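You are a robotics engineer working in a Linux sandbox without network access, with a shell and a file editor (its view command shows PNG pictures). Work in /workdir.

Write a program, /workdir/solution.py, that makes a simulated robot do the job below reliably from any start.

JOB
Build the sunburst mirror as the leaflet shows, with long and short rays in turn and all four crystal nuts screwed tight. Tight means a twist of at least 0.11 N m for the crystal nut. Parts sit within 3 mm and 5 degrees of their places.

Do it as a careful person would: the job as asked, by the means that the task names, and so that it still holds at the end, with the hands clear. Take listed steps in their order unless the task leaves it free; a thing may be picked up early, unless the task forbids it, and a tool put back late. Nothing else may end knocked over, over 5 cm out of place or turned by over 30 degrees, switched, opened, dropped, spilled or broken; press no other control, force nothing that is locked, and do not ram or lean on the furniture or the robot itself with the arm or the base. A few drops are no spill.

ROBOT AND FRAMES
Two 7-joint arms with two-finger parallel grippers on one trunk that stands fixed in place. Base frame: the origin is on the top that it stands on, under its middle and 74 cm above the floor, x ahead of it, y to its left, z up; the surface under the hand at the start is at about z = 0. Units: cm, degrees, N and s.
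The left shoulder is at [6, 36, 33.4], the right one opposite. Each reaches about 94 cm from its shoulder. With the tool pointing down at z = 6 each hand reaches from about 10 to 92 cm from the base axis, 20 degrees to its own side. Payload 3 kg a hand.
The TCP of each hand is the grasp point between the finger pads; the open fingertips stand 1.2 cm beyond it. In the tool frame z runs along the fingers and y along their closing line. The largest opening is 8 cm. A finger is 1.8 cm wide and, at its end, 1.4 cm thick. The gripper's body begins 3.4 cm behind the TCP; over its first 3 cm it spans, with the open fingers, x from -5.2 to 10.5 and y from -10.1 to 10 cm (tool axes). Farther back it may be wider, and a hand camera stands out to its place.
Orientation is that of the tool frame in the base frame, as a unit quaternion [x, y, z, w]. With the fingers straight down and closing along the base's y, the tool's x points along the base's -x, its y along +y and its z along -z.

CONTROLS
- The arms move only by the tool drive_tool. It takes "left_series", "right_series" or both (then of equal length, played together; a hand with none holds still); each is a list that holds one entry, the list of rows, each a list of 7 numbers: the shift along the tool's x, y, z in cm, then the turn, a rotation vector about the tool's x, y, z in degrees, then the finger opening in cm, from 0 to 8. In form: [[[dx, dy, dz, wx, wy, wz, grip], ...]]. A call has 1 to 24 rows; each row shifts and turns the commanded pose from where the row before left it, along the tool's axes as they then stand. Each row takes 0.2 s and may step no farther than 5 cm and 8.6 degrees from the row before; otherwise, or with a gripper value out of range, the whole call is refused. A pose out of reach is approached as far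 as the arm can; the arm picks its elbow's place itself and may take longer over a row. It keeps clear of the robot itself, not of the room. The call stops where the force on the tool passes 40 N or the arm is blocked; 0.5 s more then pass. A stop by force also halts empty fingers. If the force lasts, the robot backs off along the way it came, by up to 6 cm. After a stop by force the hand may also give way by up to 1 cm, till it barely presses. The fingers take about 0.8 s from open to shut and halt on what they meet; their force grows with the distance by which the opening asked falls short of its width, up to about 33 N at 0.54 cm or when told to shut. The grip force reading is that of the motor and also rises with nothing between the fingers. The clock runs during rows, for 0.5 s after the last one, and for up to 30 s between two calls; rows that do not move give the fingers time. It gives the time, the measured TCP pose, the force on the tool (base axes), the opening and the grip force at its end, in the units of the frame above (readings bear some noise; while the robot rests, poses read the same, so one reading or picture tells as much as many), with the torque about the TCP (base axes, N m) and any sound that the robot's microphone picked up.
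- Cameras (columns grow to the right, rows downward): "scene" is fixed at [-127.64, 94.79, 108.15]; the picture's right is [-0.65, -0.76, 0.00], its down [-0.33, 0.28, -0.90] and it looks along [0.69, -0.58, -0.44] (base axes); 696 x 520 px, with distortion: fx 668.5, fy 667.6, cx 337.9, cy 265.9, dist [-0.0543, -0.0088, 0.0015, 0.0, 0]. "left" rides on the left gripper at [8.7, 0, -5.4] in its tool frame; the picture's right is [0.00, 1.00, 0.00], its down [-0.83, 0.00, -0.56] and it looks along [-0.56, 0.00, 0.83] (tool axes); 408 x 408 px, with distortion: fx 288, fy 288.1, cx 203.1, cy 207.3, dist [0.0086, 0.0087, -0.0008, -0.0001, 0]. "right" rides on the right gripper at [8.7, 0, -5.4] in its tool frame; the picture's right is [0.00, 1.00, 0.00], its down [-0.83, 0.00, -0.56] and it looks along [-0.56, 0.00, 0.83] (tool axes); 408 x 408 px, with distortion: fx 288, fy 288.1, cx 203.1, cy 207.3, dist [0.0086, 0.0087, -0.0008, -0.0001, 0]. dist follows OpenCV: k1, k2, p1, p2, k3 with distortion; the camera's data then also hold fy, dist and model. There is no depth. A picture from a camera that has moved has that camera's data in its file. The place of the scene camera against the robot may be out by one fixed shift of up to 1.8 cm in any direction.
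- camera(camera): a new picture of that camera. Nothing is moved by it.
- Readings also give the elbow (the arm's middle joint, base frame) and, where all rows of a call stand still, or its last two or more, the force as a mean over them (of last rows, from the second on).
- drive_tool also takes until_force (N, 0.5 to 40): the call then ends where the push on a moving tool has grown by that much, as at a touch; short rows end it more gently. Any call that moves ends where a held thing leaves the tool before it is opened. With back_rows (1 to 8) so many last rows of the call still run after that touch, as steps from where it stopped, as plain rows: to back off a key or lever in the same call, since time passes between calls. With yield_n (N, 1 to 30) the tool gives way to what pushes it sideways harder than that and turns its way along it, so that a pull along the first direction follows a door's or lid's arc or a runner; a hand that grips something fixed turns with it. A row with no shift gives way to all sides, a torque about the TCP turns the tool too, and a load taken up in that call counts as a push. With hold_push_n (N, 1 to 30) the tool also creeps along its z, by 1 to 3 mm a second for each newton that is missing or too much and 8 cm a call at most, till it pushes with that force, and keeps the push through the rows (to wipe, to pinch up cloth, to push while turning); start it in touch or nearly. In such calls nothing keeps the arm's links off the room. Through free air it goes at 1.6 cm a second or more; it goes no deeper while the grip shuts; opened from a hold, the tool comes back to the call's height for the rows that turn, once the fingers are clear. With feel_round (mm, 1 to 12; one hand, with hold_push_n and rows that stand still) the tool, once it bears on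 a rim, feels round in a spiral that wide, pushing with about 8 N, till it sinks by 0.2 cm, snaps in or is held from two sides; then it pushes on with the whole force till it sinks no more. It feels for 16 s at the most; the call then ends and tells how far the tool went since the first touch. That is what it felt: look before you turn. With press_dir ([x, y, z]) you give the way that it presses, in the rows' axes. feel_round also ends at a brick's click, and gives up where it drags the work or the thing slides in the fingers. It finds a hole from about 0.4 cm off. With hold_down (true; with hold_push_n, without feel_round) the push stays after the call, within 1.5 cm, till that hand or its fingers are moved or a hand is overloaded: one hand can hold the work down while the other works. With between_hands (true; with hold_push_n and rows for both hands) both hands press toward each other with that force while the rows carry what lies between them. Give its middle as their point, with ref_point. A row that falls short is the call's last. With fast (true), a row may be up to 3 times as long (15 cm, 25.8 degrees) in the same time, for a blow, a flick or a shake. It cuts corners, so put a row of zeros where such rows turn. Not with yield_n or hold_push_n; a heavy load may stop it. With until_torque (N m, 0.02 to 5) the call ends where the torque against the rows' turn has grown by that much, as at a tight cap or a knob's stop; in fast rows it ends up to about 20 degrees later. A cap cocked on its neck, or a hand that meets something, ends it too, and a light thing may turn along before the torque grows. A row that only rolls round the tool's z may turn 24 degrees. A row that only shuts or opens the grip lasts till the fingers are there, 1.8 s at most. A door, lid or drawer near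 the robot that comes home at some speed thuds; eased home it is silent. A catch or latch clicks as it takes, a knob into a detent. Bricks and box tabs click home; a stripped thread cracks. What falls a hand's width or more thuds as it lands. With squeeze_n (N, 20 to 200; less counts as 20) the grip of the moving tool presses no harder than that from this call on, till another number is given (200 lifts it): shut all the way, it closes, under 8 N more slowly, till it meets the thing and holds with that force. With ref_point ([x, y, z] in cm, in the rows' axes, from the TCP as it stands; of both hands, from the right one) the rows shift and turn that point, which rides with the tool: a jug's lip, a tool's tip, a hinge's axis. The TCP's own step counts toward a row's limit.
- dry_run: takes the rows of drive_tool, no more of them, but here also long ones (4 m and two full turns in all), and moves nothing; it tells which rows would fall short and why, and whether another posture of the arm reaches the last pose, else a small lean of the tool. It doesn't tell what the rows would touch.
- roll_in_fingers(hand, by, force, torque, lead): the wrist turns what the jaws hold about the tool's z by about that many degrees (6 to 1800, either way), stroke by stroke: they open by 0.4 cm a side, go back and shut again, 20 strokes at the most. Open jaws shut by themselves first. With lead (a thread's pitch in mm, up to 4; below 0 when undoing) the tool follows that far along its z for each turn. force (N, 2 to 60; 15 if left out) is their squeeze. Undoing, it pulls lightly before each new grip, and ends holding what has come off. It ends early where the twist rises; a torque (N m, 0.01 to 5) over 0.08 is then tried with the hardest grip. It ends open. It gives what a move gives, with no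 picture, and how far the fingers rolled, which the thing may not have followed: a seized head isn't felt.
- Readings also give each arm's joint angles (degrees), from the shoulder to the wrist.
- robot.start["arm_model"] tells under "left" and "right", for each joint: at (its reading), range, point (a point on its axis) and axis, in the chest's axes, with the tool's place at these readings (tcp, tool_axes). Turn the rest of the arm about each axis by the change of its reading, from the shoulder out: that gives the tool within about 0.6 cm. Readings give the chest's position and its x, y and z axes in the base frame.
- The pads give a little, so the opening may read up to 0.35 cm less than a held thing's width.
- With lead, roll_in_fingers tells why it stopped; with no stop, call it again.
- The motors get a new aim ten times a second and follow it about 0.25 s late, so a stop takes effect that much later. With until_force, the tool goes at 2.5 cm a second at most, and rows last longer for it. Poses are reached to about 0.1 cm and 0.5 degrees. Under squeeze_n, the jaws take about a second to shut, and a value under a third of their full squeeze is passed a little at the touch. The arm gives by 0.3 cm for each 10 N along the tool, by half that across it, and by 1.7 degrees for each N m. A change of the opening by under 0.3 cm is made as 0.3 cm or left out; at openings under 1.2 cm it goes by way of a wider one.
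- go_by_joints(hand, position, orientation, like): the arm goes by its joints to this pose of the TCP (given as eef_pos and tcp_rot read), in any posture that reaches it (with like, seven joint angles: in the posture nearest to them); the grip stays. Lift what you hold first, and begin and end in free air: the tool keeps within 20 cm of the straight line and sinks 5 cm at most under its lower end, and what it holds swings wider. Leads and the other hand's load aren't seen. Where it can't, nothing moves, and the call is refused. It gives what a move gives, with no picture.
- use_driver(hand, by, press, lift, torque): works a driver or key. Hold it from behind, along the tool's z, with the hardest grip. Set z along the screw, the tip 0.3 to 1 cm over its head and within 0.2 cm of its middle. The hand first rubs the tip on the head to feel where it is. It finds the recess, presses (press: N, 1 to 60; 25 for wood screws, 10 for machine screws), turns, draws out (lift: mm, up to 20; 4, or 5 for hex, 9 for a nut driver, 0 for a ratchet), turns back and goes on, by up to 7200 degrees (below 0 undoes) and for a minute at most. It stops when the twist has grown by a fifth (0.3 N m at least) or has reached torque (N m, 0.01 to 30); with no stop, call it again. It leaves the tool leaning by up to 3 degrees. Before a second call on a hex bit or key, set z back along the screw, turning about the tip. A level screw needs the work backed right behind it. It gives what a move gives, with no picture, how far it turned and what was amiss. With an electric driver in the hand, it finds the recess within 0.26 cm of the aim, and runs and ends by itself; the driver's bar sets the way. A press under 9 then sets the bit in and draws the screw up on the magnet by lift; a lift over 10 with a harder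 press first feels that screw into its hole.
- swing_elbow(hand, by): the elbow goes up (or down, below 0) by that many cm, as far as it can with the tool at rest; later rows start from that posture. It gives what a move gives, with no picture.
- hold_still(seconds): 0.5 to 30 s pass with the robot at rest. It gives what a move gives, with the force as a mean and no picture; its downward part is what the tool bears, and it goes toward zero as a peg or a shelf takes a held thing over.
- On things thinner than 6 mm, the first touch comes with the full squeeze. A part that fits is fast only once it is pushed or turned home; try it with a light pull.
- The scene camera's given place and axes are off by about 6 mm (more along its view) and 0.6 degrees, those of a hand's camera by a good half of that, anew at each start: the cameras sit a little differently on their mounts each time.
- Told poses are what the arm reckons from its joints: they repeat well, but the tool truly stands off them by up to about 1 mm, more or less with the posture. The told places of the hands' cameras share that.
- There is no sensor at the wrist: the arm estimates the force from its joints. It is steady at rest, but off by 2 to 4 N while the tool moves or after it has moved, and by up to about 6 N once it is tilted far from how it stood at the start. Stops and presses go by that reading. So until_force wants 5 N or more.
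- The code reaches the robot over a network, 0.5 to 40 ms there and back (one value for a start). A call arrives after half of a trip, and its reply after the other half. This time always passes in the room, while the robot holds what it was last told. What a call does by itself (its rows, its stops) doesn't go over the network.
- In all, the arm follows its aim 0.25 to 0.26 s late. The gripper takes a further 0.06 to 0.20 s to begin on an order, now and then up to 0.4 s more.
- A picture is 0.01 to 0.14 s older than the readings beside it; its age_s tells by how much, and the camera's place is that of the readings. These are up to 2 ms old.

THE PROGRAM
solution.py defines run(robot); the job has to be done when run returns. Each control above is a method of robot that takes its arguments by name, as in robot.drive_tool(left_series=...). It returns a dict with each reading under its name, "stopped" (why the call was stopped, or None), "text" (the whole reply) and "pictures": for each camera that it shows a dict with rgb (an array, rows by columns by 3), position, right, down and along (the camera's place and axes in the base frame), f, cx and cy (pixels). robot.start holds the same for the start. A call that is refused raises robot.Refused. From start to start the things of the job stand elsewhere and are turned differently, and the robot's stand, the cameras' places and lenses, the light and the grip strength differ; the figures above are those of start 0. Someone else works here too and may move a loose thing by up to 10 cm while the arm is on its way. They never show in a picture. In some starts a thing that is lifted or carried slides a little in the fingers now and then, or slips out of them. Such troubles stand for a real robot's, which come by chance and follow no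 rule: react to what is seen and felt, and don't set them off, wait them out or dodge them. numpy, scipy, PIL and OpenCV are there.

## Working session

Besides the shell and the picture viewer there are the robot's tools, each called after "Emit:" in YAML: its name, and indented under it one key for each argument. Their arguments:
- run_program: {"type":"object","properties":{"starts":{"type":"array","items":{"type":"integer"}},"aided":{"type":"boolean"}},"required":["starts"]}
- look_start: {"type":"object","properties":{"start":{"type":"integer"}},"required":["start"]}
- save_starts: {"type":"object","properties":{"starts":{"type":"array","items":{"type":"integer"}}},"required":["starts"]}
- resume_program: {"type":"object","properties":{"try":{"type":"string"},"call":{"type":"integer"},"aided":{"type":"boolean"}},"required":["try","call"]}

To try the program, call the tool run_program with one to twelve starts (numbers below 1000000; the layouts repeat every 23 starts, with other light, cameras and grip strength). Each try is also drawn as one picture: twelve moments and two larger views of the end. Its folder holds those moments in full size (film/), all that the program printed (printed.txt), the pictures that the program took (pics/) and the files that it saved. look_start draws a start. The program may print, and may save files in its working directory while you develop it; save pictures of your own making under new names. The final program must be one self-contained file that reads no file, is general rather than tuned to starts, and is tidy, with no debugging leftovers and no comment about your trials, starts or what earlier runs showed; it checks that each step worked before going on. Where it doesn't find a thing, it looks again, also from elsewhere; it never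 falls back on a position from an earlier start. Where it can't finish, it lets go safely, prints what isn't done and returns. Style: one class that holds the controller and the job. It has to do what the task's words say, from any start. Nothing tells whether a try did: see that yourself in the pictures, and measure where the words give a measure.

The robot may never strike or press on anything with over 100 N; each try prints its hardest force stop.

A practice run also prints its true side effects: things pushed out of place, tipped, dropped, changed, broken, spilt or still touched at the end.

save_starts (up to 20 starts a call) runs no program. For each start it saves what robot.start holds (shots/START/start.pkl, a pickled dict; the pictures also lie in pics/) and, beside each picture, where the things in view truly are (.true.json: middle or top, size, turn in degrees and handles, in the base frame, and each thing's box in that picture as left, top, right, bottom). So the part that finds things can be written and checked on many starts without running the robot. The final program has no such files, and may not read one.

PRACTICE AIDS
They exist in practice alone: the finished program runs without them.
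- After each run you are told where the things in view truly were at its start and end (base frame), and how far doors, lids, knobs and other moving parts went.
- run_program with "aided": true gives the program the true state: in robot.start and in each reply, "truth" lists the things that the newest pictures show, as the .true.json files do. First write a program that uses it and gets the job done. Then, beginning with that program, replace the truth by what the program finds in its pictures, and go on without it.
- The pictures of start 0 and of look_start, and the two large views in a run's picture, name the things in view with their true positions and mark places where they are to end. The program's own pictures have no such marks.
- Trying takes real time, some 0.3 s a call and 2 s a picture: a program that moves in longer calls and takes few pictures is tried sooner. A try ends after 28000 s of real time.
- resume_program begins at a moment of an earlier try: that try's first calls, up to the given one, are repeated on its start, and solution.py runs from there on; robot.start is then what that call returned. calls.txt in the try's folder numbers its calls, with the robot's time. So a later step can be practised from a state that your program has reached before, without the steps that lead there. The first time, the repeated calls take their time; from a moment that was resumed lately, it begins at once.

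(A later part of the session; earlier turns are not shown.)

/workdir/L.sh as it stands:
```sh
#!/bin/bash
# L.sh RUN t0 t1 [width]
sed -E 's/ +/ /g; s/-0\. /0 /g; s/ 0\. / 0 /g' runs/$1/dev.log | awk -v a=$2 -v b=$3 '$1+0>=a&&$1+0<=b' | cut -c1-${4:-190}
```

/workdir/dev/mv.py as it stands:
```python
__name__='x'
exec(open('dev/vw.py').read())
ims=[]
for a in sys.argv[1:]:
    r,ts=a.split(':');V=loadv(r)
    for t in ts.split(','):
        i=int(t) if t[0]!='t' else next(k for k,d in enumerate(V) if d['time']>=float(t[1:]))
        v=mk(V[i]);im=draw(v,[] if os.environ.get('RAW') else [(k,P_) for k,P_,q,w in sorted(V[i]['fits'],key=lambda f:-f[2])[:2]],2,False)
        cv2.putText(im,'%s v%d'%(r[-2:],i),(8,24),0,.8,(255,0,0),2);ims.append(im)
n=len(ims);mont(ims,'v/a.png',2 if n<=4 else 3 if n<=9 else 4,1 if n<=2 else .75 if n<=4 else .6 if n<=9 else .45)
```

View /workdir/v/a.png

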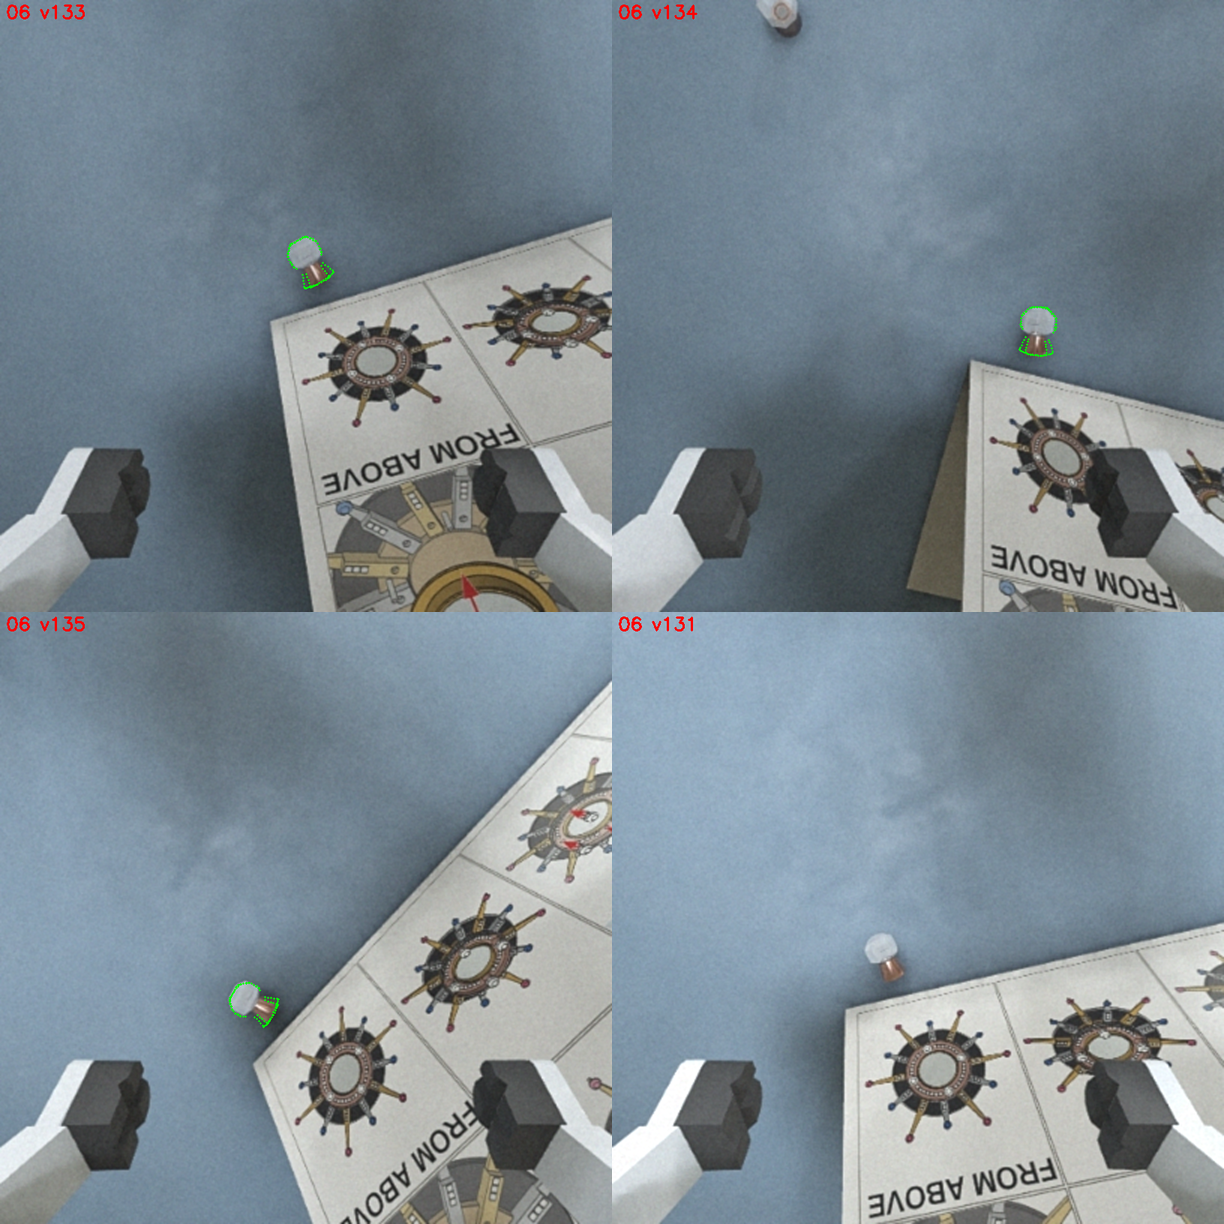

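```bash
cd /workdir && ./L.sh 024_start207 1020 1360 135 | grep -v " fit " | grep -v "look v\|turn_to\|search_around\|<pick\|drive 2 .*w[78]\.\|add nut" | cut -c1-135 | head -120
```

```text
1020.1 .560 drive 2 (24.14,-67.04,31.00 y-59.7 t26.8) w3.35 F [1.6, 2.9, -0.3] T 0.16 q [-14 -2 135 0 0] 
1022.3 .561 drive 8 (28.67,-74.86,8.84 y-68.4 t0.3) w3.35 F [-0.5, 1.3, 0.6] T 0.06 q [ 12 0 147 0 8] 
1022.3 recognise nut(28.72,-74.91,0.00 y-0.8 t0.0)
1022.3 <recognise True cpu1
1022.3 close_on nut(28.85,-74.93,0.00 y-8.0 t0.0) (28.85,-74.93,2.90 y-75.5 t0.0)
1023.7 .563 drive 2 (28.80,-74.85,5.15 y-75.5 t0.2) w3.35 F [-1.5, 1.0, -1.0] T -0.1 q [ 19 -1 146 1 16] 
1025.7 .564 drive 7 (28.89,-74.97,2.83 y-75.3 t0.2) w3.35 F [-1.1, 0.6, 1.5] T 0.1 q [ 23 0 144 2 14] 
1026.8 .565 drive 2 (28.89,-74.97,2.83 y-75.3 t0.2) w1.95 F [-1.1, 0.6, 1.5] T 0.09 q [ 23 0 144 2 14] 
1027.7 .566 drive 2 (28.89,-74.97,3.85 y-75.3 t0.2) w1.95 F [-1.3, 0.4, -0.9] T -0.28 q [ 21 -1 145 2 14] 
1027.7 put_in
1029.6 .567 drive 24 (26.10,-65.86,3.82 y-72.8 t0.1) w0.00 F [-1.3, 0.2, 0.5] T -0.1 q [ 14 0 161 2 15] stopped in row 7 (right hand): 
1030.7 .568 drive 3 (26.06,-65.83,7.87 y-72.8 t0.3) w0.00 F [-0.1, 1.2, -1.5] T -0.21 q [ 4 -1 163 1 16] 
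1030.7 search (26.09,-65.82,0.99 y-5.3 t0.1)
1032.3 .569 drive 5 (28.98,-69.93,21.96 y-55.8 t24.8) w0.00 F [-0.7, 2.4, -0.8] T -0.11 q [ 0 -2 134 0 0] 
1033.9 pick nut(25.46,-69.81,0.00 y0.1 t0.0)
1036.6 .572 drive 2 (29.00,-69.95,21.96 y-55.9 t25.2) w3.44 F [-1.3, 2.0, -0.8] T -0.02 q [ 0 -2 133 0 0] 
1038.2 .573 drive 5 (25.35,-69.87,8.88 y-67.4 t0.1) w3.44 F [0.0, 0.0, 0.7] T 0.06 q [ 6 -5 158 1 6] 
1038.2 recognise nut(25.46,-69.81,0.00 y0.1 t0.0)
1038.2 <recognise True cpu1
1038.2 close_on nut(25.55,-69.81,0.00 y17.2 t0.0) (25.55,-69.81,2.90 y-50.3 t0.0)
1040.1 .575 drive 4 (25.61,-69.85,5.16 y-50.2 t0.3) w3.44 F [0.2, 0.3, -0.3] T 0.06 q [ 14 -1 156 2 -11] 
1042.0 .576 drive 7 (25.63,-69.81,2.88 y-50.3 t0.3) w3.44 F [-1.0, 0.7, 0.4] T 0.04 q [ 18 -1 155 2 -11] 
1043.3 .577 drive 2 (25.62,-69.83,2.89 y-50.3 t0.4) w2.08 F [-1.2, 0.9, 0.4] T 0.02 q [ 18 0 155 3 -12] 
1044.2 .578 drive 2 (25.61,-69.77,3.80 y-50.2 t0.4) w2.08 F [-0.3, 2.1, -1.7] T -0.22 q [ 16 0 156 3 -12] 
1044.2 put_in
1049.8 .579 drive 24 (41.84,-30.99,3.79 y-9.6 t0.3) w2.08 F [-0.4, -0.5, -1.2] T -0.07 q [ 14 5 160 -11 25] 
1053.4 .580 drive 24 (25.60,-5.68,8.07 y19.9 t0.3) w0.00 F [0.6, 0.6, -1.5] T -0.2 q [ 5 22 162 -8 43] stopped in row 17 (right hand): 
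1054.8 .581 drive 4 (25.58,-5.70,12.07 y19.9 t0.3) w0.00 F [-1.2, 2.0, -1.5] T -0.16 q [ -5 25 163 6 33] 
1054.8 search (25.53,-5.72,5.18 y87.4 t0.3)
1056.8 .582 drive 7 (28.26,-1.55,22.02 y57.1 t25.0) w0.00 F [-0.6, 0.7, -0.6] T -0.19 q [ 0 22 134 0 0] 
1061.2 .585 drive 6 (33.89,-5.82,21.98 y87.1 t25.1) w7.99 F [-0.9, 1.1, -0.3] T -0.14 q [ -2 20 137 -14 -26] 
1065.6 .588 drive 11 (21.89,1.77,22.01 y27.3 t24.7) w7.99 F [1.9, 0.7, 0.6] T 0.01 q [ -3 25 137 16 25] 
1066.5 take_strays [v137 v138 v139] (25.53,-5.72,5.18 y87.4 t0.3)
1066.5 pick lying nut(27.12,-10.71,0.54 y50.3 t1.1)
1073.7 .591 drive 2 (21.91,1.76,22.00 y27.4 t24.7) w3.25 F [1.9, 0.7, 0.6] T 0.01 q [ -3 25 137 16 25] 
1075.5 .592 drive 6 (27.07,-10.85,7.96 y50.3 t1.1) w3.25 F [-1.1, 1.4, -0.2] T 0.04 q [ 1 19 169 -2 1] 
1075.5 recognise lying nut(27.12,-10.71,0.54 y50.3 t1.1)
1075.5 <recognise True cpu0
1075.5 close_on lying nut(27.15,-10.68,0.48 y50.8 t1.1) (27.13,-10.70,1.88 y50.8 t1.1)
1076.5 .594 drive 2 (27.11,-10.75,5.05 y50.8 t1.1) w3.25 F [-0.1, 1.2, 0.8] T 0.11 q [ 9 8 167 -22 15] 
1078.5 .595 drive 9 (27.05,-10.78,3.03 y50.8 t1.0) w3.25 F [-1.4, 1.8, 2.2] T 0.02 q [ 15 -1 165 -27 19] stopped in row 7 (right hand):
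1079.4 .596 drive 2 (27.11,-10.69,3.10 y50.8 t1.1) w3.25 F [-1.6, 0.5, -0.8] T -0.07 q [ 14 -1 165 -27 19] 
1081.1 .597 drive 2 (27.15,-10.73,3.23 y50.7 t1.2) w1.73 F [-0.6, -1.2, 2.2] T -0.13 q [ 14 -1 165 -27 19] 
1081.9 .598 drive 4 (27.08,-10.73,5.10 y50.8 t1.2) w0.00 F [-0.6, 0.8, -1.5] T -0.17 q [ 9 8 167 -23 16] stopped in row 3 (right hand):
1083.0 .599 drive 3 (27.04,-10.75,9.04 y50.7 t1.1) w0.00 F [-1.3, 1.0, -0.8] T -0.12 q [ -2 26 169 4 -4] 
1083.0 search (27.11,-10.70,2.36 y50.8 t1.2)
1084.6 .600 drive 5 (30.38,-6.82,22.10 y50.3 t25.2) w0.00 F [-0.2, 0.5, -0.4] T -0.12 q [ -5 26 139 2 -2] 
1088.5 .603 drive 5 (35.33,-11.98,21.95 y78.9 t25.0) w7.96 F [-0.7, 0.4, 0.2] T 0.08 q [ -8 23 143 -12 -28] 
1092.2 .606 drive 8 (24.27,-2.86,21.98 y21.3 t24.9) w7.96 F [1.2, 0.4, -0.2] T -0.05 q [ -8 28 143 18 22] 
1093.2 take_strays [v141 v142 v143] (27.11,-10.70,2.36 y50.8 t1.2)
1093.2 pick lying nut(27.03,-10.75,0.50 y57.7 t0.3)
1100.4 .609 drive 2 (24.29,-2.87,21.97 y21.5 t24.9) w3.20 F [1.2, 0.4, -0.1] T -0.05 q [ -8 28 143 18 22] 
1102.4 .610 drive 7 (26.99,-10.75,7.88 y57.6 t0.5) w3.20 F [0.1, 2.2, 0.0] T 0.16 q [ 1 26 169 -1 -7] 
1102.4 recognise lying nut(27.03,-10.75,0.50 y57.7 t0.3)
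1102.4 <recognise True cpu0
1102.4 close_on lying nut(27.14,-10.63,0.38 y57.0 t0.3) (27.13,-10.63,1.78 y57.0 t0.3)
1103.6 .612 drive 2 (27.11,-10.58,4.99 y57.0 t0.6) w3.20 F [-1.4, 0.2, 1.8] T 0.04 q [ 10 12 166 -28 14] 
1105.5 .613 drive 10 (27.08,-10.63,3.02 y57.0 t0.4) w3.21 F [-1.5, 1.6, 3.2] T -0.06 q [ 15 2 164 -36 20] stopped in row 7 (right hand)
1105.5 <close_on False cpu0
1106.7 .614 drive 3 (27.18,-10.65,7.71 y56.9 t0.3) w3.20 F [-1.4, 1.5, -0.8] T -0.07 q [ 2 29 168 -7 -2] 
1106.7 dismiss lying nut(27.14,-10.63,0.38 y57.0 t0.3)
1106.7 search (27.14,-10.63,0.38 y57.0 t0.3)
1108.3 .615 drive 5 (30.26,-6.78,22.13 y50.4 t24.9) w3.20 F [-0.7, 0.5, -1.9] T -0.07 q [ -6 32 139 3 -3] 
1111.8 .618 drive 5 (35.43,-11.90,21.98 y79.7 t25.0) w8.00 F [-0.6, 0.7, 0.5] T -0.13 q [ -8 28 143 -11 -29] 
1115.7 .621 drive 9 (24.43,-2.60,21.93 y20.6 t25.1) w8.00 F [1.8, 0.0, -0.1] T -0.01 q [ -8 34 142 19 22] 
1116.6 take_strays [v145 v146 v147] (27.14,-10.63,0.38 y57.0 t0.3)
1116.6 pick lying nut(27.04,-10.75,0.39 y57.9 t0.3)
1123.5 .624 drive 2 (24.44,-2.61,21.92 y20.7 t25.1) w3.18 F [1.7, 0.1, -0.1] T -0.03 q [ -8 34 142 19 22] 
1125.5 .625 drive 7 (27.68,-9.73,7.80 y57.9 t11.6) w3.18 F [-0.2, 1.8, 0.7] T 0.16 q [ 5 31 159 -10 0] 
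1125.5 recognise lying nut(27.04,-10.75,0.39 y57.9 t0.3)
1125.5 <recognise True cpu0
1125.5 close_on lying nut(27.14,-10.63,0.25 y57.8 t0.6) (27.12,-10.64,1.81 y57.7 t11.5)
1126.5 .627 drive 2 (27.46,-10.07,4.97 y57.9 t11.6) w3.18 F [-1.1, 0.0, 2.2] T 0.08 q [ 12 27 158 -19 7] 
1128.4 .628 drive 10 (27.26,-10.37,3.20 y57.9 t11.5) w3.18 F [1.0, 3.0, -0.5] T 0.01 q [ 15 23 158 -24 11] stopped in row 7 (right hand
1128.4 <close_on False cpu0
1129.5 .629 drive 3 (27.75,-9.65,7.67 y57.4 t11.4) w3.18 F [-0.1, 0.2, -1.3] T -0.29 q [ 6 31 159 -11 2] 
1129.5 dismiss lying nut(27.14,-10.63,0.25 y57.8 t0.6)
1129.5 search (27.14,-10.63,0.25 y57.8 t0.6)
1131.1 .630 drive 5 (30.37,-6.84,21.99 y50.2 t25.1) w3.18 F [1.3, 1.2, -0.6] T -0.07 q [ -6 33 139 3 -2] 
1134.8 .633 drive 5 (35.42,-11.92,21.98 y79.3 t24.8) w8.00 F [0.4, 1.0, 1.5] T -0.16 q [ -8 29 143 -11 -29] 
1138.7 .636 drive 9 (24.35,-2.69,21.98 y21.3 t24.8) w8.00 F [1.2, 0.9, -0.4] T 0.1 q [ -9 35 142 19 22] 
1139.6 take_strays [v149 v150 v151] (27.14,-10.63,0.25 y57.8 t0.6)
1139.6 pick lying nut(36.78,-8.81,-0.29 y-33.0 t0.5)
1146.4 .639 drive 2 (24.36,-2.70,21.97 y21.3 t24.8) w3.21 F [1.1, 0.9, -0.4] T 0.09 q [ -9 35 142 19 22] 
1149.0 .640 drive 10 (37.75,-9.47,7.11 y-33.1 t11.6) w3.21 F [-0.5, 1.9, 0.5] T 0.01 q [ 13 23 150 15 56] 
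1149.0 recognise lying nut(36.78,-8.81,-0.29 y-33.0 t0.5)
1149.0 dismiss lying nut(36.78,-8.81,-0.29 y-33.0 t0.5)
1149.0 search (36.78,-8.81,-0.29 y-33.0 t0.5)
1152.0 .642 drive 11 (40.56,-5.60,22.04 y41.3 t25.1) w3.21 F [-0.5, 1.1, -0.4] T -0.18 q [ 9 30 123 -4 4] 
1155.9 .645 drive 6 (44.75,-11.06,21.96 y72.9 t24.9) w8.00 F [-0.5, 2.0, -0.3] T -0.07 q [ 6 28 127 -18 -24] 
1161.0 .648 drive 11 (35.48,-0.59,22.05 y10.7 t24.9) w8.00 F [1.6, 1.3, -0.5] T 0.02 q [ 6 30 128 12 29] 
1162.0 take_strays [v153 v154 v155] (36.78,-8.81,-0.29 y-33.0 t0.5)
1162.0 <recognise False cpu8
1162.0 pick lying nut(39.29,2.89,-0.23 y17.1 t0.5)
1168.8 .651 drive 2 (35.49,-0.60,22.05 y10.7 t24.9) w3.17 F [1.6, 1.2, -0.4] T 0.02 q [ 6 30 128 12 29] 
1170.4 .652 drive 5 (39.16,2.79,7.10 y16.8 t0.4) w3.17 F [-1.1, 0.6, 1.6] T 0.07 q [ 24 21 134 -20 47] 
1170.4 recognise lying nut(39.29,2.89,-0.23 y17.1 t0.5)
1170.4 dismiss lying nut(39.29,2.89,-0.23 y17.1 t0.5)
1170.4 search (39.29,2.89,-0.23 y17.1 t0.5)
1172.5 .654 drive 7 (42.56,6.73,22.08 y49.3 t24.8) w3.17 F [-0.8, 0.6, -0.3] T 0.04 q [ 28 33 99 -13 9] 
1176.0 .657 swing (42.56,6.72,22.06 y49.4 t25.0) w7.97 F [-1.4, 0.8, -0.3] T 0.06 q [25 20 99 -7 6] | right hand out of reach, approach
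1177.8 .658 drive 6 (47.49,1.91,22.05 y82.4 t25.1) w7.97 F [-1.6, 1.4, 0.1] T -0.08 q [ 22 21 104 -22 -24] 
1182.1 .661 drive 11 (37.09,10.85,22.02 y16.3 t25.2) w7.97 F [0.9, 0.5, -0.4] T 0.11 q [ 22 20 105 8 34] 
1183.1 take_strays [v157 v158 v159] (39.29,2.89,-0.23 y17.1 t0.5)
1183.1 <recognise False cpu8
1183.1 pick lying nut(33.73,6.12,0.58 y44.7 t0.4)
1190.2 .664 drive 2 (37.09,10.84,22.00 y16.3 t25.2) w3.19 F [0.9, 0.5, -0.4] T 0.1 q [ 22 20 105 8 34] 
1192.0 .665 drive 6 (33.79,6.29,7.92 y44.9 t0.3) w3.19 F [-0.4, 1.4, 0.3] T 0.09 q [ 21 17 136 -14 22] 
1192.0 recognise lying nut(33.73,6.12,0.58 y44.7 t0.4)
1192.0 dismiss lying nut(33.73,6.12,0.58 y44.7 t0.4)
1192.0 search (33.73,6.12,0.58 y44.7 t0.4)
1193.7 .667 drive 5 (36.37,10.30,22.08 y56.3 t24.7) w3.19 F [0.0, 1.9, -0.3] T -0.01 q [ 24 23 102 -8 6] 
1198.0 .670 drive 6 (42.06,6.20,22.01 y89.7 t25.4) w8.00 F [-1.6, 0.8, 1.0] T 0.09 q [ 22 24 106 -23 -23] 
1202.3 .673 drive 11 (30.45,13.70,22.08 y24.0 t24.9) w8.00 F [1.0, 0.4, -0.5] T -0.18 q [ 21 23 107 7 34] 
1203.3 take_strays [v161 v162 v163] (33.73,6.12,0.58 y44.7 t0.4)
1203.3 find_disc
1210.4 .676 drive 7 (30.38,4.12,21.95 y58.9 t25.0) w8.00 F [-0.1, 2.5, 0.6] T -0.03 q [ 10 25 121 -4 3] 
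1211.3 rise
1215.6 .679 drive 4 (29.27,2.37,33.01 y58.6 t20.0) w8.00 F [-0.2, 0.8, -0.6] T -0.12 q [ -5 25 122 2 -1] 
1218.5 .681 go_by (41.35,-42.65,31.00 y-10.6 t26.8) w8.00 F [-0.2, 3.3, 0.5] T 0.17 q [-14 -1 135 0 0] 
```

```bash
cd /workdir && python dev/mv.py 024_start207:137,138,140,144,148,141
```

```text
(no output)
```

View /workdir/v/a.png

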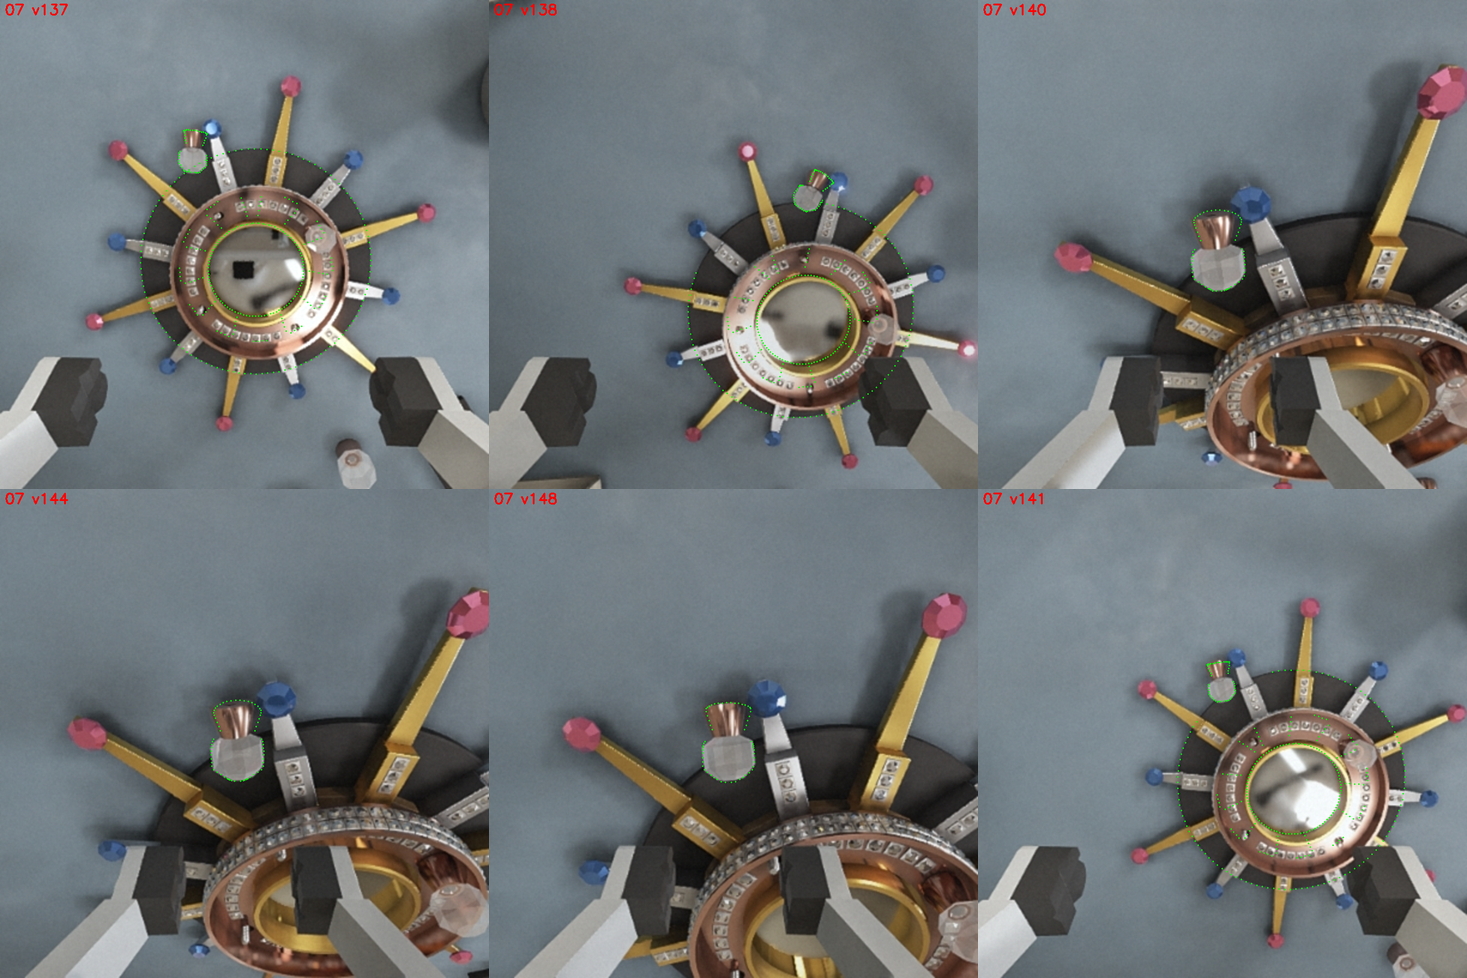

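```bash
cd /workdir && cat src/b_kit.py src/d_map.py src/e_arm.py
```

```text
# ----------------------------------------------------- the parts of the kit

PLATE_RADIUS, PLATE_TOP = 10.2, 0.59
HUB_RADIUS, HUB_TOP = 4.05, 1.93
SLOT_HALF_WIDTH, WEDGE_RADIUS, WEDGE_TOP = 0.773, 6.6, 1.34
PIN_CIRCLE = 5.3
STUD_CIRCLE, STUD_RADIUS, STUD_TOP = 5.7, 0.25, 3.48
STUD_ANGLES = (15, 105, 195, 285)
RAY_START, RAY_END, RAY_HALF_WIDTH, RAY_TOP, RAY_HOLE = -1.09, 4.39, 0.7, 1.2, 0.335
GEM_AT = {"long ray": 9.9, "short ray": 6.9}
GEM_COLOUR = {"long ray": "pink", "short ray": "blue"}
FLANGE_RADIUS, FLANGE_TOP, RIM_INNER, RIM_OUTER, RIM_TOP = 5.37, 0.3, 4.07, 4.32, 1.62
BEZEL_INNER, BEZEL_FLOOR, BEZEL_HOLE, WALL_INNER, WALL_OUTER, WALL_TOP = 4.55, 0.4, 0.35, 6.8, 7.12, 1.58
HOLLOWS = {"mirror": (RIM_INNER, RIM_TOP - FLANGE_TOP), "bezel": (WALL_INNER, WALL_TOP - BEZEL_FLOOR)}
NUT_CONE = ((0.94, 0.0), (0.6, 1.2))
NUT_CRYSTAL = ((0.65, 1.2), (1.17, 1.68), (1.17, 2.5), (0.62, 3.1))
NUT_MIDDLE, NUT_FLAT = 2.1, 1.08
THREAD_PITCH, THREAD_LENGTH = 0.08, 0.45
KIT = {"long ray": 6, "short ray": 6, "mirror": 1, "bezel": 1, "nut": 4}
LEAFLET_WIDTH, LEAFLET_SLOPE, LEAFLET_TOP = 42.0, 1.9, 28.0


def new_part(kind, place, stray=False):
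    """A stray part has fallen: it may lie tilted or on top of others. A nut on its side is a "lying nut"."""
    return SimpleNamespace(kind=kind, pose=place, stray=stray, rolled=0)


def without(parts, *left_out):
    return [part for part in parts if not any(part is other for other in left_out)]


def stud_at(angle):
    return pose(yaw=angle) @ pose(x=STUD_CIRCLE)


def solids(kind):
    """Convex bodies, as corner lists, that together hold a part."""
    if kind in GEM_AT:
        gem = GEM_AT[kind]
        return [box((RAY_START, RAY_END), (-RAY_HALF_WIDTH, RAY_HALF_WIDTH), (0, RAY_TOP)),
                np.vstack([box([RAY_END], (-0.6, 0.6), (0, 0.6)), box([gem], (-0.3, 0.3), (0, 0.4))]),
                prism(((0.78, 0.4), (0.78, 0.8), (0.4, 1.1)), 8, x=gem)]
    if kind == "mirror":
        return [prism(((FLANGE_RADIUS, 0), (FLANGE_RADIUS, FLANGE_TOP), (RIM_OUTER, RIM_TOP)))]
    if kind == "bezel":
        return [prism(((WALL_OUTER + 0.1, 0), (WALL_OUTER + 0.1, WALL_TOP)), 36)]
    if kind == "nut":
        return [prism(NUT_CONE, 16), prism(NUT_CRYSTAL, 8)]
    if kind == "lying nut":
        return [carry(pose(-NUT_MIDDLE, 0, NUT_FLAT, pitch=90) @ pose(yaw=22.5), corners) for corners in solids("nut")]
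    return [prism(((PLATE_RADIUS, 0), (PLATE_RADIUS, PLATE_TOP)), 36),
            prism(((WEDGE_RADIUS + 0.1, 0), (WEDGE_RADIUS + 0.1, HUB_TOP)))] + [
        carry(stud_at(angle), prism(((STUD_RADIUS, 0), (STUD_RADIUS, STUD_TOP)), 8)) for angle in STUD_ANGLES]


# An edge is an array of rows (point, tangent). The functions below give the
# edges of a part that show well from the point "eye", all in the part's frame.

def line_edge(start, end, count):
    start, end = np.array(start, float), np.array(end, float)
    points = start + (np.arange(count)[:, None] + 0.5) / count * (end - start)
    return np.hstack([points, np.tile(end - start, (count, 1))])


def round_edge(radius, z, count, x=0.0, y=0.0):
    """A circle that runs anticlockwise; a negative radius makes it run clockwise."""
    points = ring(abs(radius), z, count, x, y)
    return np.hstack([points, np.cross([0, 0, np.sign(radius)], points - [x, y, z])])


def brink(edge, eye):
    """That share of a level edge whose side face, to its right, is turned away from the eye."""
    return edge[(np.cross(edge[:, 3:], [0, 0, 1]) * (eye - edge[:, :3])).sum(1) < 0]


def front(edge, eye):
    return edge[(np.cross(edge[:, 3:], [0, 0, 1]) * (eye - edge[:, :3])).sum(1) > 0]


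def outline(corners, eye, spacing=0.25):
    """Silhouette of a convex body."""
    axes = np.linalg.svd((corners.mean(0) - eye)[None])[2]
    seen = (corners - eye) @ axes.T
    hull = corners[cv2.convexHull(np.float32(seen[:, 1:] / seen[:, :1]), returnPoints=False)[:, 0]]
    return np.vstack([line_edge(start, end, max(1, round(np.linalg.norm(end - start) / spacing)))
                      for start, end in zip(hull, np.roll(hull, -1, 0))])


def moved(edge, place):
    return np.hstack([carry(place, edge[:, :3]), edge[:, 3:] @ place[:3, :3].T])


def disc_edges(eye):
    edges = [brink(round_edge(PLATE_RADIUS, PLATE_TOP, 120), eye), round_edge(HUB_RADIUS, HUB_TOP, 96)]
    wedge = np.vstack([line_edge([4.4, SLOT_HALF_WIDTH, WEDGE_TOP], [6.4, SLOT_HALF_WIDTH, WEDGE_TOP], 5),
                       line_edge([6.4, -SLOT_HALF_WIDTH, WEDGE_TOP], [4.4, -SLOT_HALF_WIDTH, WEDGE_TOP], 5)])
    back = line_edge([WEDGE_RADIUS, -0.75, WEDGE_TOP], [WEDGE_RADIUS, 0.75, WEDGE_TOP], 4)
    slot = np.vstack([wedge, moved(back, pose(yaw=15))])
    return np.vstack(edges + [brink(moved(slot, pose(yaw=angle)), eye) for angle in range(0, 360, 30)])


def stud_edges(eye):
    profile = (STUD_RADIUS, STUD_TOP - 0.9), (STUD_RADIUS, STUD_TOP - 0.14), (STUD_RADIUS - 0.09, STUD_TOP)
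    edge = outline(prism(profile, 12), eye, 0.12)
    return edge[edge[:, 2] > STUD_TOP - 0.85]


def ray_edges(kind, eye):
    half, top = RAY_HALF_WIDTH, RAY_TOP
    ends = [line_edge([RAY_START, half - 0.1, z], [RAY_START, 0.1 - half, z], 6) for z in (top, 0)]
    gem = round_edge(0.75, 0.7, 16, x=GEM_AT[kind])
    return np.vstack([line_edge([RAY_START, -half, top], [RAY_END, -half, top], 18),
                      line_edge([RAY_END, half, top], [RAY_START, half, top], 18),
                      ends[0], front(ends[1], eye), round_edge(-RAY_HOLE, top, 16),
                      gem[gem[:, 0] > GEM_AT[kind] - 0.4]])


def side_edges(eye):
    """A ray that lies on its side."""
    return outline(box((RAY_START, RAY_END), (-RAY_TOP / 2, RAY_TOP / 2), (0, 2 * RAY_HALF_WIDTH)), eye, 0.3)


def mirror_edges(eye):
    flange = round_edge(FLANGE_RADIUS, FLANGE_TOP, 72)
    hidden = np.linalg.norm((flange[:, :3] + (eye - flange[:, :3]) * (RIM_TOP - FLANGE_TOP)
                             / (eye[2] - FLANGE_TOP))[:, :2], axis=1) < RIM_OUTER + 0.15
    return np.vstack([flange[~hidden], front(round_edge(FLANGE_RADIUS, 0.0, 72), eye),
                      brink(round_edge(RIM_OUTER, RIM_TOP, 72), eye),
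                      brink(round_edge(-RIM_INNER, RIM_TOP, 72), eye)])


def bezel_edges(eye):
    floor = np.vstack([round_edge(-BEZEL_INNER, BEZEL_FLOOR, 90), front(round_edge(-BEZEL_INNER, 0.0, 90), eye)]
                      + [round_edge(-BEZEL_HOLE, BEZEL_FLOOR, 14, *stud_at(angle)[:2, 3]) for angle in STUD_ANGLES])
    rise = (WALL_TOP - floor[:, 2:3]) / (eye[2] - floor[:, 2:3])
    hidden = np.linalg.norm((floor[:, :3] + (eye - floor[:, :3]) * rise)[:, :2], axis=1) > WALL_INNER - 0.05
    return np.vstack([floor[~hidden], brink(round_edge(WALL_OUTER, WALL_TOP, 120), eye),
                      brink(round_edge(-WALL_INNER, WALL_TOP, 120), eye)])


def nut_edges(eye):
    cone, crystal = (outline(corners, eye, 0.2) for corners in solids("nut"))
    rise = (1.7 - cone[:, 2:3]) / (eye[2] - cone[:, 2:3])
    hidden = np.linalg.norm((cone[:, :3] + (eye - cone[:, :3]) * rise)[:, :2], axis=1) < 1.2
    return np.vstack([cone[~hidden], crystal[crystal[:, 2] > 1.6]])


def lying_nut_edges(eye):
    cone, crystal = (outline(corners, eye, 0.2) for corners in solids("lying nut"))
    sight = cone[:, :3] - eye
    aside = np.linalg.norm(np.cross(sight, [0, 0, NUT_FLAT] - eye), axis=1) / np.linalg.norm(sight, axis=1)
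    return np.vstack([cone[aside > 1.2], crystal[crystal[:, 0] > -0.6]])


def edges_of(kind, eye):
    if kind in GEM_AT:
        return ray_edges(kind, eye)
    return {"disc": disc_edges, "stud": stud_edges, "ray on its side": side_edges, "mirror": mirror_edges,
            "bezel": bezel_edges, "nut": nut_edges, "lying nut": lying_nut_edges}[kind](eye)


# ---------------------------------------------------------------- the height map

CELL, TALL = 0.25, 99.0
MAP_CORNER, MAP_SHAPE = np.array([-25.0, -130.0]), (460, 1040)


def map_points(z=0.0):
    rows, columns = np.indices(MAP_SHAPE)
    return np.stack([MAP_CORNER[0] + rows * CELL, MAP_CORNER[1] + columns * CELL, np.full(MAP_SHAPE, z)], -1)


def map_cells(points):
    cells = np.clip(np.round((np.asarray(points)[..., :2] - MAP_CORNER) / CELL), 0, np.array(MAP_SHAPE) - 1)
    return cells[..., 0].astype(int), cells[..., 1].astype(int)


def carve_heights(views, parts):
    """Upper bounds on the height of everything but the parts: space is free where the table shows through it.

    Glare hides the colours, so it passes for the table only far from anything unknown.
    """
    masks = []
    for view in views:
        known = covered(view, placed_solids(parts), 6)
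        unknown = cv2.medianBlur(np.uint8((view.maps["filled"] > 0.5) & view.clear & ~known), 5)
        glare = (view.image.min(2) > 235) & (cv2.distanceTransform(1 - unknown, cv2.DIST_L2, 5) < 45)
        free = cv2.medianBlur(np.uint8(((view.maps["table"] > 0.3) & ~glare | known) & view.clear), 5)
        _, labels, stats, _ = cv2.connectedComponentsWithStats(free)
        masks.append((free > 0) & (stats[labels, cv2.CC_STAT_AREA] > 2500))
    heights = np.full(MAP_SHAPE, TALL)
    for z in (0, 1, 2, 3, 4, 5, 6, 8, 10, 12, 14, 17, 20):
        unproven = heights == TALL
        points = map_points(z)[unproven]
        free = np.any([sample(mask, project(view, points)) > 0.9 for view, mask in zip(views, masks)], 0)
        heights[unproven] = np.where(free, z, TALL)
    heights = cv2.morphologyEx(heights, cv2.MORPH_OPEN, np.ones((3, 3), np.uint8))
    for leaflet in find_leaflets(heights):
        heights = lean_leaflet(heights, leaflet)
    return heights


def with_robot(heights, bases):
    """Draw in the robot's mast, which looks like the table, and the bases of its arms."""
    x, y, _ = map_points().transpose(2, 0, 1)
    for base in bases:
        away = np.hypot(x - base[0, 3], y - base[1, 3])
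        heights = np.where((away < 11) & (x > base[0, 3] - 2), np.minimum(heights, 2), heights)
        heights[away < 8.25] = 14
        heights[away < 6] = TALL
    heights[np.hypot(np.maximum(x, 0), y) < 5.5] = 10
    heights[np.hypot(np.maximum(x + 2, 0), y) < 3] = TALL
    return heights


def find_leaflets(heights):
    """Poses of the middles of the leaflets' feet: straight edges of their width with bare table before them."""
    taken, half = np.float32(heights > 0), LEAFLET_WIDTH / 2
    span = np.linspace(1 - half, half - 1, 21)
    behind, before = box((0.8, 2.0, 5.0), span, [0]), box((-0.8, -1.6), span, [0])
    beside = box((1.0, 2.0), (-half - 0.8, half + 0.8), [0])
    border = map_points()[cv2.morphologyEx(taken, cv2.MORPH_GRADIENT, np.ones((2, 2))) > 0]
    border = border[(border[:, 0] > 30) & (border[:, 0] < 65)]
    candidates = []
    for yaw in range(-30, 31, 2):
        inside, ahead, aside = (taken[map_cells(border[:, None] + carry(pose(yaw=yaw), points))].mean(1)
                                for points in (behind, before, beside))
        score = inside - ahead - 0.05 * aside
        candidates += [(score[index], yaw, border[index]) for index in np.flatnonzero(score > 0.88)]
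    leaflets = []
    for _, yaw, middle in sorted(candidates, key=lambda candidate: -candidate[0]):
        foot = pose(*middle, yaw)
        if all(distance(foot, other) > half for other in leaflets):
            edge = carry(np.linalg.inv(foot), border)
            edge = edge[(abs(edge[:, 0]) < 1.2) & (abs(edge[:, 1]) < half - 3)]
            slope, depth = np.polyfit(edge[:, 1], edge[:, 0], 1)
            leaflets.append(foot @ pose(x=depth - CELL / 2, yaw=-np.degrees(slope)))
    return leaflets


def lean_leaflet(heights, leaflet):
    """A leaflet leans back, which leaves room above its foot that no view from the front can prove."""
    depth, side, _ = carry(np.linalg.inv(leaflet), map_points()).transpose(2, 0, 1)
    sheet = (depth > -1) & (depth < 22) & (abs(side) < LEAFLET_WIDTH / 2 + 2) & (heights > 0)
    return np.where(sheet, np.clip(depth * LEAFLET_SLOPE + 0.8, 0, LEAFLET_TOP), heights)


def heights_of(parts, hollow=False):
    """A map of some parts. Mirror and bezel are solid in it, unless their hollows are asked for."""
    heights = np.zeros(MAP_SHAPE)
    for part in parts:
        for corners in placed_solids([part]):
            cells = np.int32(np.stack(map_cells(corners)[::-1], 1))
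            left, top, width, height = cv2.boundingRect(cells)
            tops = cv2.fillConvexPoly(np.zeros((height, width)), cv2.convexHull(cells - cells.min(0)), corners[:, 2].max())
            if hollow and part.kind in HOLLOWS:
                radius, depth = HOLLOWS[part.kind]
                cv2.circle(tops, (width // 2, height // 2), int(radius / CELL) - 1, tops.max() - depth, -1)
            window = heights[top:top + height, left:left + width]
            np.maximum(window, tops, out=window)
    return heights


def grown(heights, margin):
    return cv2.dilate(heights, disk(margin / CELL))


def room_around(taken):
    """For each cell of the map, the distance to the nearest one that is taken."""
    return cv2.distanceTransform(np.uint8(~taken), cv2.DIST_L2, 5) * CELL


# ------------------------------------------------------------------- the arm

WRIST_STRETCH = 17.0    # how much farther than its last joint the hand turns when the elbow helps
WRIST = prism(((9, 17), (9, 28)), 12)


def arm_model(start, side):
    model, chest = start["arm_model"][side], pose(*start["chest position"])
    chest[:3, :3] = np.array(start["chest axes"]).T
    axes = np.array(model["axis"]) @ chest[:3, :3].T
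    axes /= np.linalg.norm(axes, axis=1, keepdims=True)
    tool = pose(*model["tcp"])
    tool[:3, :3] = np.array(model["tool_axes"]).T
    points = carry(chest, model["point"])
    return SimpleNamespace(at=np.array(model["at"]), limits=np.array(model["range"]), points=points, axes=axes,
                           hand=chest @ tool @ HAND_TO_TOOL, base=pose(*points[0, :2]), sense=np.sign(axes[0, 2]))


def forward(arm, joints):
    """The hand's pose and the joints' points and axes."""
    turn, shift, points, axes = np.eye(3), np.zeros(3), [], []
    for point, axis, angle in zip(arm.points, arm.axes, np.radians(joints - arm.at)):
        points.append(turn @ point + shift)
        axes.append(turn @ axis)
        turn = turn @ cv2.Rodrigues(axis * angle)[0]
        shift = points[-1] - turn @ point
    hand = np.eye(4)
    hand[:3, :3], hand[:3, 3] = turn @ arm.hand[:3, :3], turn @ arm.hand[:3, 3] + shift
    return hand, np.array(points), np.array(axes)


def polar(arm, hand):
    """A hand's pose as (radius, bearing, z, yaw against the bearing, pitch, roll) about the arm's base."""
    x, y, z = hand[:3, 3] - arm.base[:3, 3]
    yaw, pitch, roll = Rotation.from_matrix(hand[:3, :3]).as_euler("ZYX", degrees=True)
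    bearing, middle = np.degrees(np.arctan2(y, x)), -arm.sense * arm.limits[6].mean()
    return np.array([np.hypot(x, y), bearing, z, middle + wrap(yaw - bearing - middle), pitch, roll])


def from_polar(arm, radius, bearing, z, yaw=0.0, pitch=0.0, roll=0.0):
    return arm.base @ pose(yaw=bearing) @ pose(radius, 0, z, yaw, pitch, roll)


def solve_joints(arm, hand):
    """Joint angles with the elbow upright that bring the hand to a pose, or None."""
    radius, bearing, _, yaw, _, _ = polar(arm, hand)
    joints = np.array([arm.sense * bearing, radius - 20, 0, np.clip(200 - 1.5 * radius, 60, 165), 0, 35,
                       -arm.sense * yaw])
    for _ in range(25):
        reached, points, axes = forward(arm, joints)
        miss = np.r_[hand[:3, 3] - reached[:3, 3], 20 * cv2.Rodrigues(hand[:3, :3] @ reached[:3, :3].T)[0][:, 0]]
        if np.linalg.norm(miss) < 0.02:
            slack = np.array([-3, -3, 0, -4, -3, -3, WRIST_STRETCH + 1])
            return joints if (abs(joints - arm.limits.mean(1)) <= np.ptp(arm.limits, axis=1) / 2 + slack).all() else None
        slopes = np.vstack([np.cross(axes, reached[:3, 3] - points).T, 20 * axes.T]) * [1, 1, 0, 1, 1, 1, 1]
        step = np.degrees(slopes.T @ np.linalg.solve(slopes @ slopes.T + 0.5 * np.eye(6), miss))
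        joints = joints + step * min(1, 25 / abs(step).max())
    return None


def hand_points(opening):
    """Points on the outside of the hand."""
    fingers = box((-0.9, 0, 0.9), opening / 2 + np.array([0, 0.7, 1.4]), [-1.2])
    shanks = box((-1.0, 1.0), [opening / 2 + 2.6], [2.5])
    return np.vstack([fingers, fingers * [1, -1, 1], shanks, shanks * [1, -1, 1],
                      box((-3.0, 0, 3.0), np.linspace(-10, 10, 11), (3.5, 9.5)),
                      box((-10.5, -8.5, -6.5), (-2.2, 0, 2.2), (3.5, 8.5)), box([5.2], (-2.2, 0, 2.2), (3.9, 8.5)),
                      ring(5.5, 13, 8)])


def wrist_points(arm, hand):
    """Points in space around the wrist, which stands off from the hand toward the arm's base."""
    outward = (hand[:3, 3] - arm.base[:3, 3]) * [1, 1, 0]
    return carry(hand, WRIST) - 3 * outward / np.linalg.norm(outward)


def underside(kind):
    """Points on the bottom of a part."""
    if kind in GEM_AT:
        return box(np.linspace(RAY_START, GEM_AT[kind] + 0.8, 12), (-0.7, 0.7), [0])
    radius = max(abs(corners[:, 0]).max() for corners in solids(kind))
    return np.vstack([ring(radius, 0, 8 + 4 * round(radius)), ring(radius / 2, 0, 12)])


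def footprint(part):
    return carry(part.pose, underside(part.kind))


def runs_into(points, part, margin):
    """Whether some of the points come within a margin of a part that lies on the table."""
    low = points[points[:, 2] < max(corners[:, 2].max() for corners in solids(part.kind)) + 0.3]
    return len(low) > 0 and KDTree(footprint(part)[:, :2]).query(low[:, :2])[0].min() < margin


def straight(start, end, step=1.0):
    """Poses along a straight move, without its start."""
    change = offset(start, end)
    count = int(max(np.linalg.norm(change[:3]) / step, np.linalg.norm(change[3:]) / (4 * step))) + 1
    return [start @ nudge(change * (index + 1) / count) for index in range(count)]


def through(*stops, step=1.0):
    """Poses along straight moves through stops, without the first."""
    return [place for start, end in zip(stops, stops[1:]) for place in straight(start, end, step)]


def swing(arm, stops):
    """Poses along a move round the arm's base through polar stops, without its start."""
    path = []
    for start, end in zip(stops, stops[1:]):
        size = abs(end - start) * [1, max(start[0], end[0]) / 57, 1, 0.3, 0.3, 0.3]
        if size.max() > 1e-6:
            path += [from_polar(arm, *stop) for stop in np.linspace(start, end, int(np.linalg.norm(size)) + 2)[1:]]
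    return path
```

```bash
cd /workdir && grep -n "HELD_WIDTH\|APPROACH_OPENING\|RIGHTING" src/*.py | cut -c1-170; cat dev/m5.py; sed -n '/^def fit_stray/,/^def roll_of/p' src/c_vision.py
```

```text
src/f_job.py:4:APPROACH_OPENING = {"long ray": 2.4, "short ray": 2.4, "mirror": 1.4, "bezel": 1.5, "nut": 3.4, "lying nut": 3.2,
src/f_job.py:6:HELD_WIDTH = {"long ray": 1.3, "short ray": 1.3, "mirror": 0.35, "bezel": 0.4, "nut": 2.05, "lying nut": 2.05}
src/f_job.py:15:RIGHTING = 50, -28    # the hand's lean as it takes a lying nut, and as it stands it up
src/f_job.py:32:        leans += [(RIGHTING[0], 0)]
src/f_job.py:40:        sag = -1.2 - carry(lean, hand_points(APPROACH_OPENING[kind])[:18])[:, 2].min()
src/f_job.py:41:        options.append((0 if pitch == RIGHTING[0] else cost + abs(pitch) + 2.5 * abs(roll), raised(spot, sag) @ lean))
src/f_job.py:539:            if (not short or tilt_of(grasp) < 25) and self.is_free(path, heights, APPROACH_OPENING[part.kind]):
src/f_job.py:571:        grasp = self.approach(options, APPROACH_OPENING[part.kind])
src/f_job.py:590:        elif part.kind == "lying nut" and pitch > RIGHTING[0] - 1:
src/f_job.py:593:            part.grip = pose(*crystal, pitch=-RIGHTING[1]) @ pose(z=-NUT_MIDDLE, yaw=22.5)
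src/f_job.py:608:        if abs(self.width - HELD_WIDTH[part.kind]) < 0.33:
src/f_job.py:610:        self.set_fingers(APPROACH_OPENING[part.kind])
src/f_job.py:666:                    and self.is_free([goal, raised(goal, HOVER)], roomy, APPROACH_OPENING[part.kind])
src/f_job.py:690:        self.set_fingers(APPROACH_OPENING[kind])
src/f_job.py:849:                               APPROACH_OPENING["disc"])
src/f_job.py:863:            self.set_fingers(APPROACH_OPENING["disc"])
src/f_job.py:903:            if self.is_free([goal, raised(goal, 4)], heights, APPROACH_OPENING[part.kind]):
src/f_job.py:947:            self.opening = APPROACH_OPENING["nut"]
src/f_job.py:963:                              if self.is_free([goal], heights, APPROACH_OPENING["nut"])), APPROACH_OPENING["nut"]):
def main(j):
    try: j.build()
    finally:
        if j.ground is not None: checkpoint(j,'last')
        j.withdraw()
def fit_stray(views, kind, start):
    """Fit a part that may be tilted and lie on others; a ray may also be on its side."""
    tipped = (2, 5) if kind in GEM_AT else (2, 2) if kind.endswith("nut") else (6, 6)
    reaches = [max(1.5, length * pixels_per_cm(views[0], start)) for length in (0.5, 0.3, 0.15, 0.08)]
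    return max((fit_edges(views, shape, start, (0.5, 0.5, 0.3, *tipped, 8), reaches)
                for shape in [kind] + ["ray on its side"] * (kind in GEM_AT)), key=lambda fit: fit.quality)


def stray_at(views, kind, point):
    """The part of a kind that fits best around a landmark."""
    options = []
    for name in [kind] + ["lying nut"] * (kind == "nut"):
        yaws = range(0, TURN_PERIOD.get(name, 360), {"mirror": 360, "nut": 15, "lying nut": 10}.get(name, 2))
        starts = [pose(*point, yaw, pitch) @ pose(*np.negative(LANDMARKS[name][0]))
                  for yaw in yaws for pitch in (range(-12, 25, 6) if kind in GEM_AT else [0])]
        starts = [start for start in starts if start[2, 3] > -0.6]
        starts.sort(key=lambda place: -sum(edge_score(view, name, place) for view in views))
        options += [(fit_stray(views, name, start), name) for start in starts[:4]]
    fit, name = max(options, key=lambda option: option[0].count * (option[0].quality - 0.5))
    part = new_part(name, fit.pose, stray=True)
    part.quality = fit.quality
    return part


def roll_of(view, ray):
```

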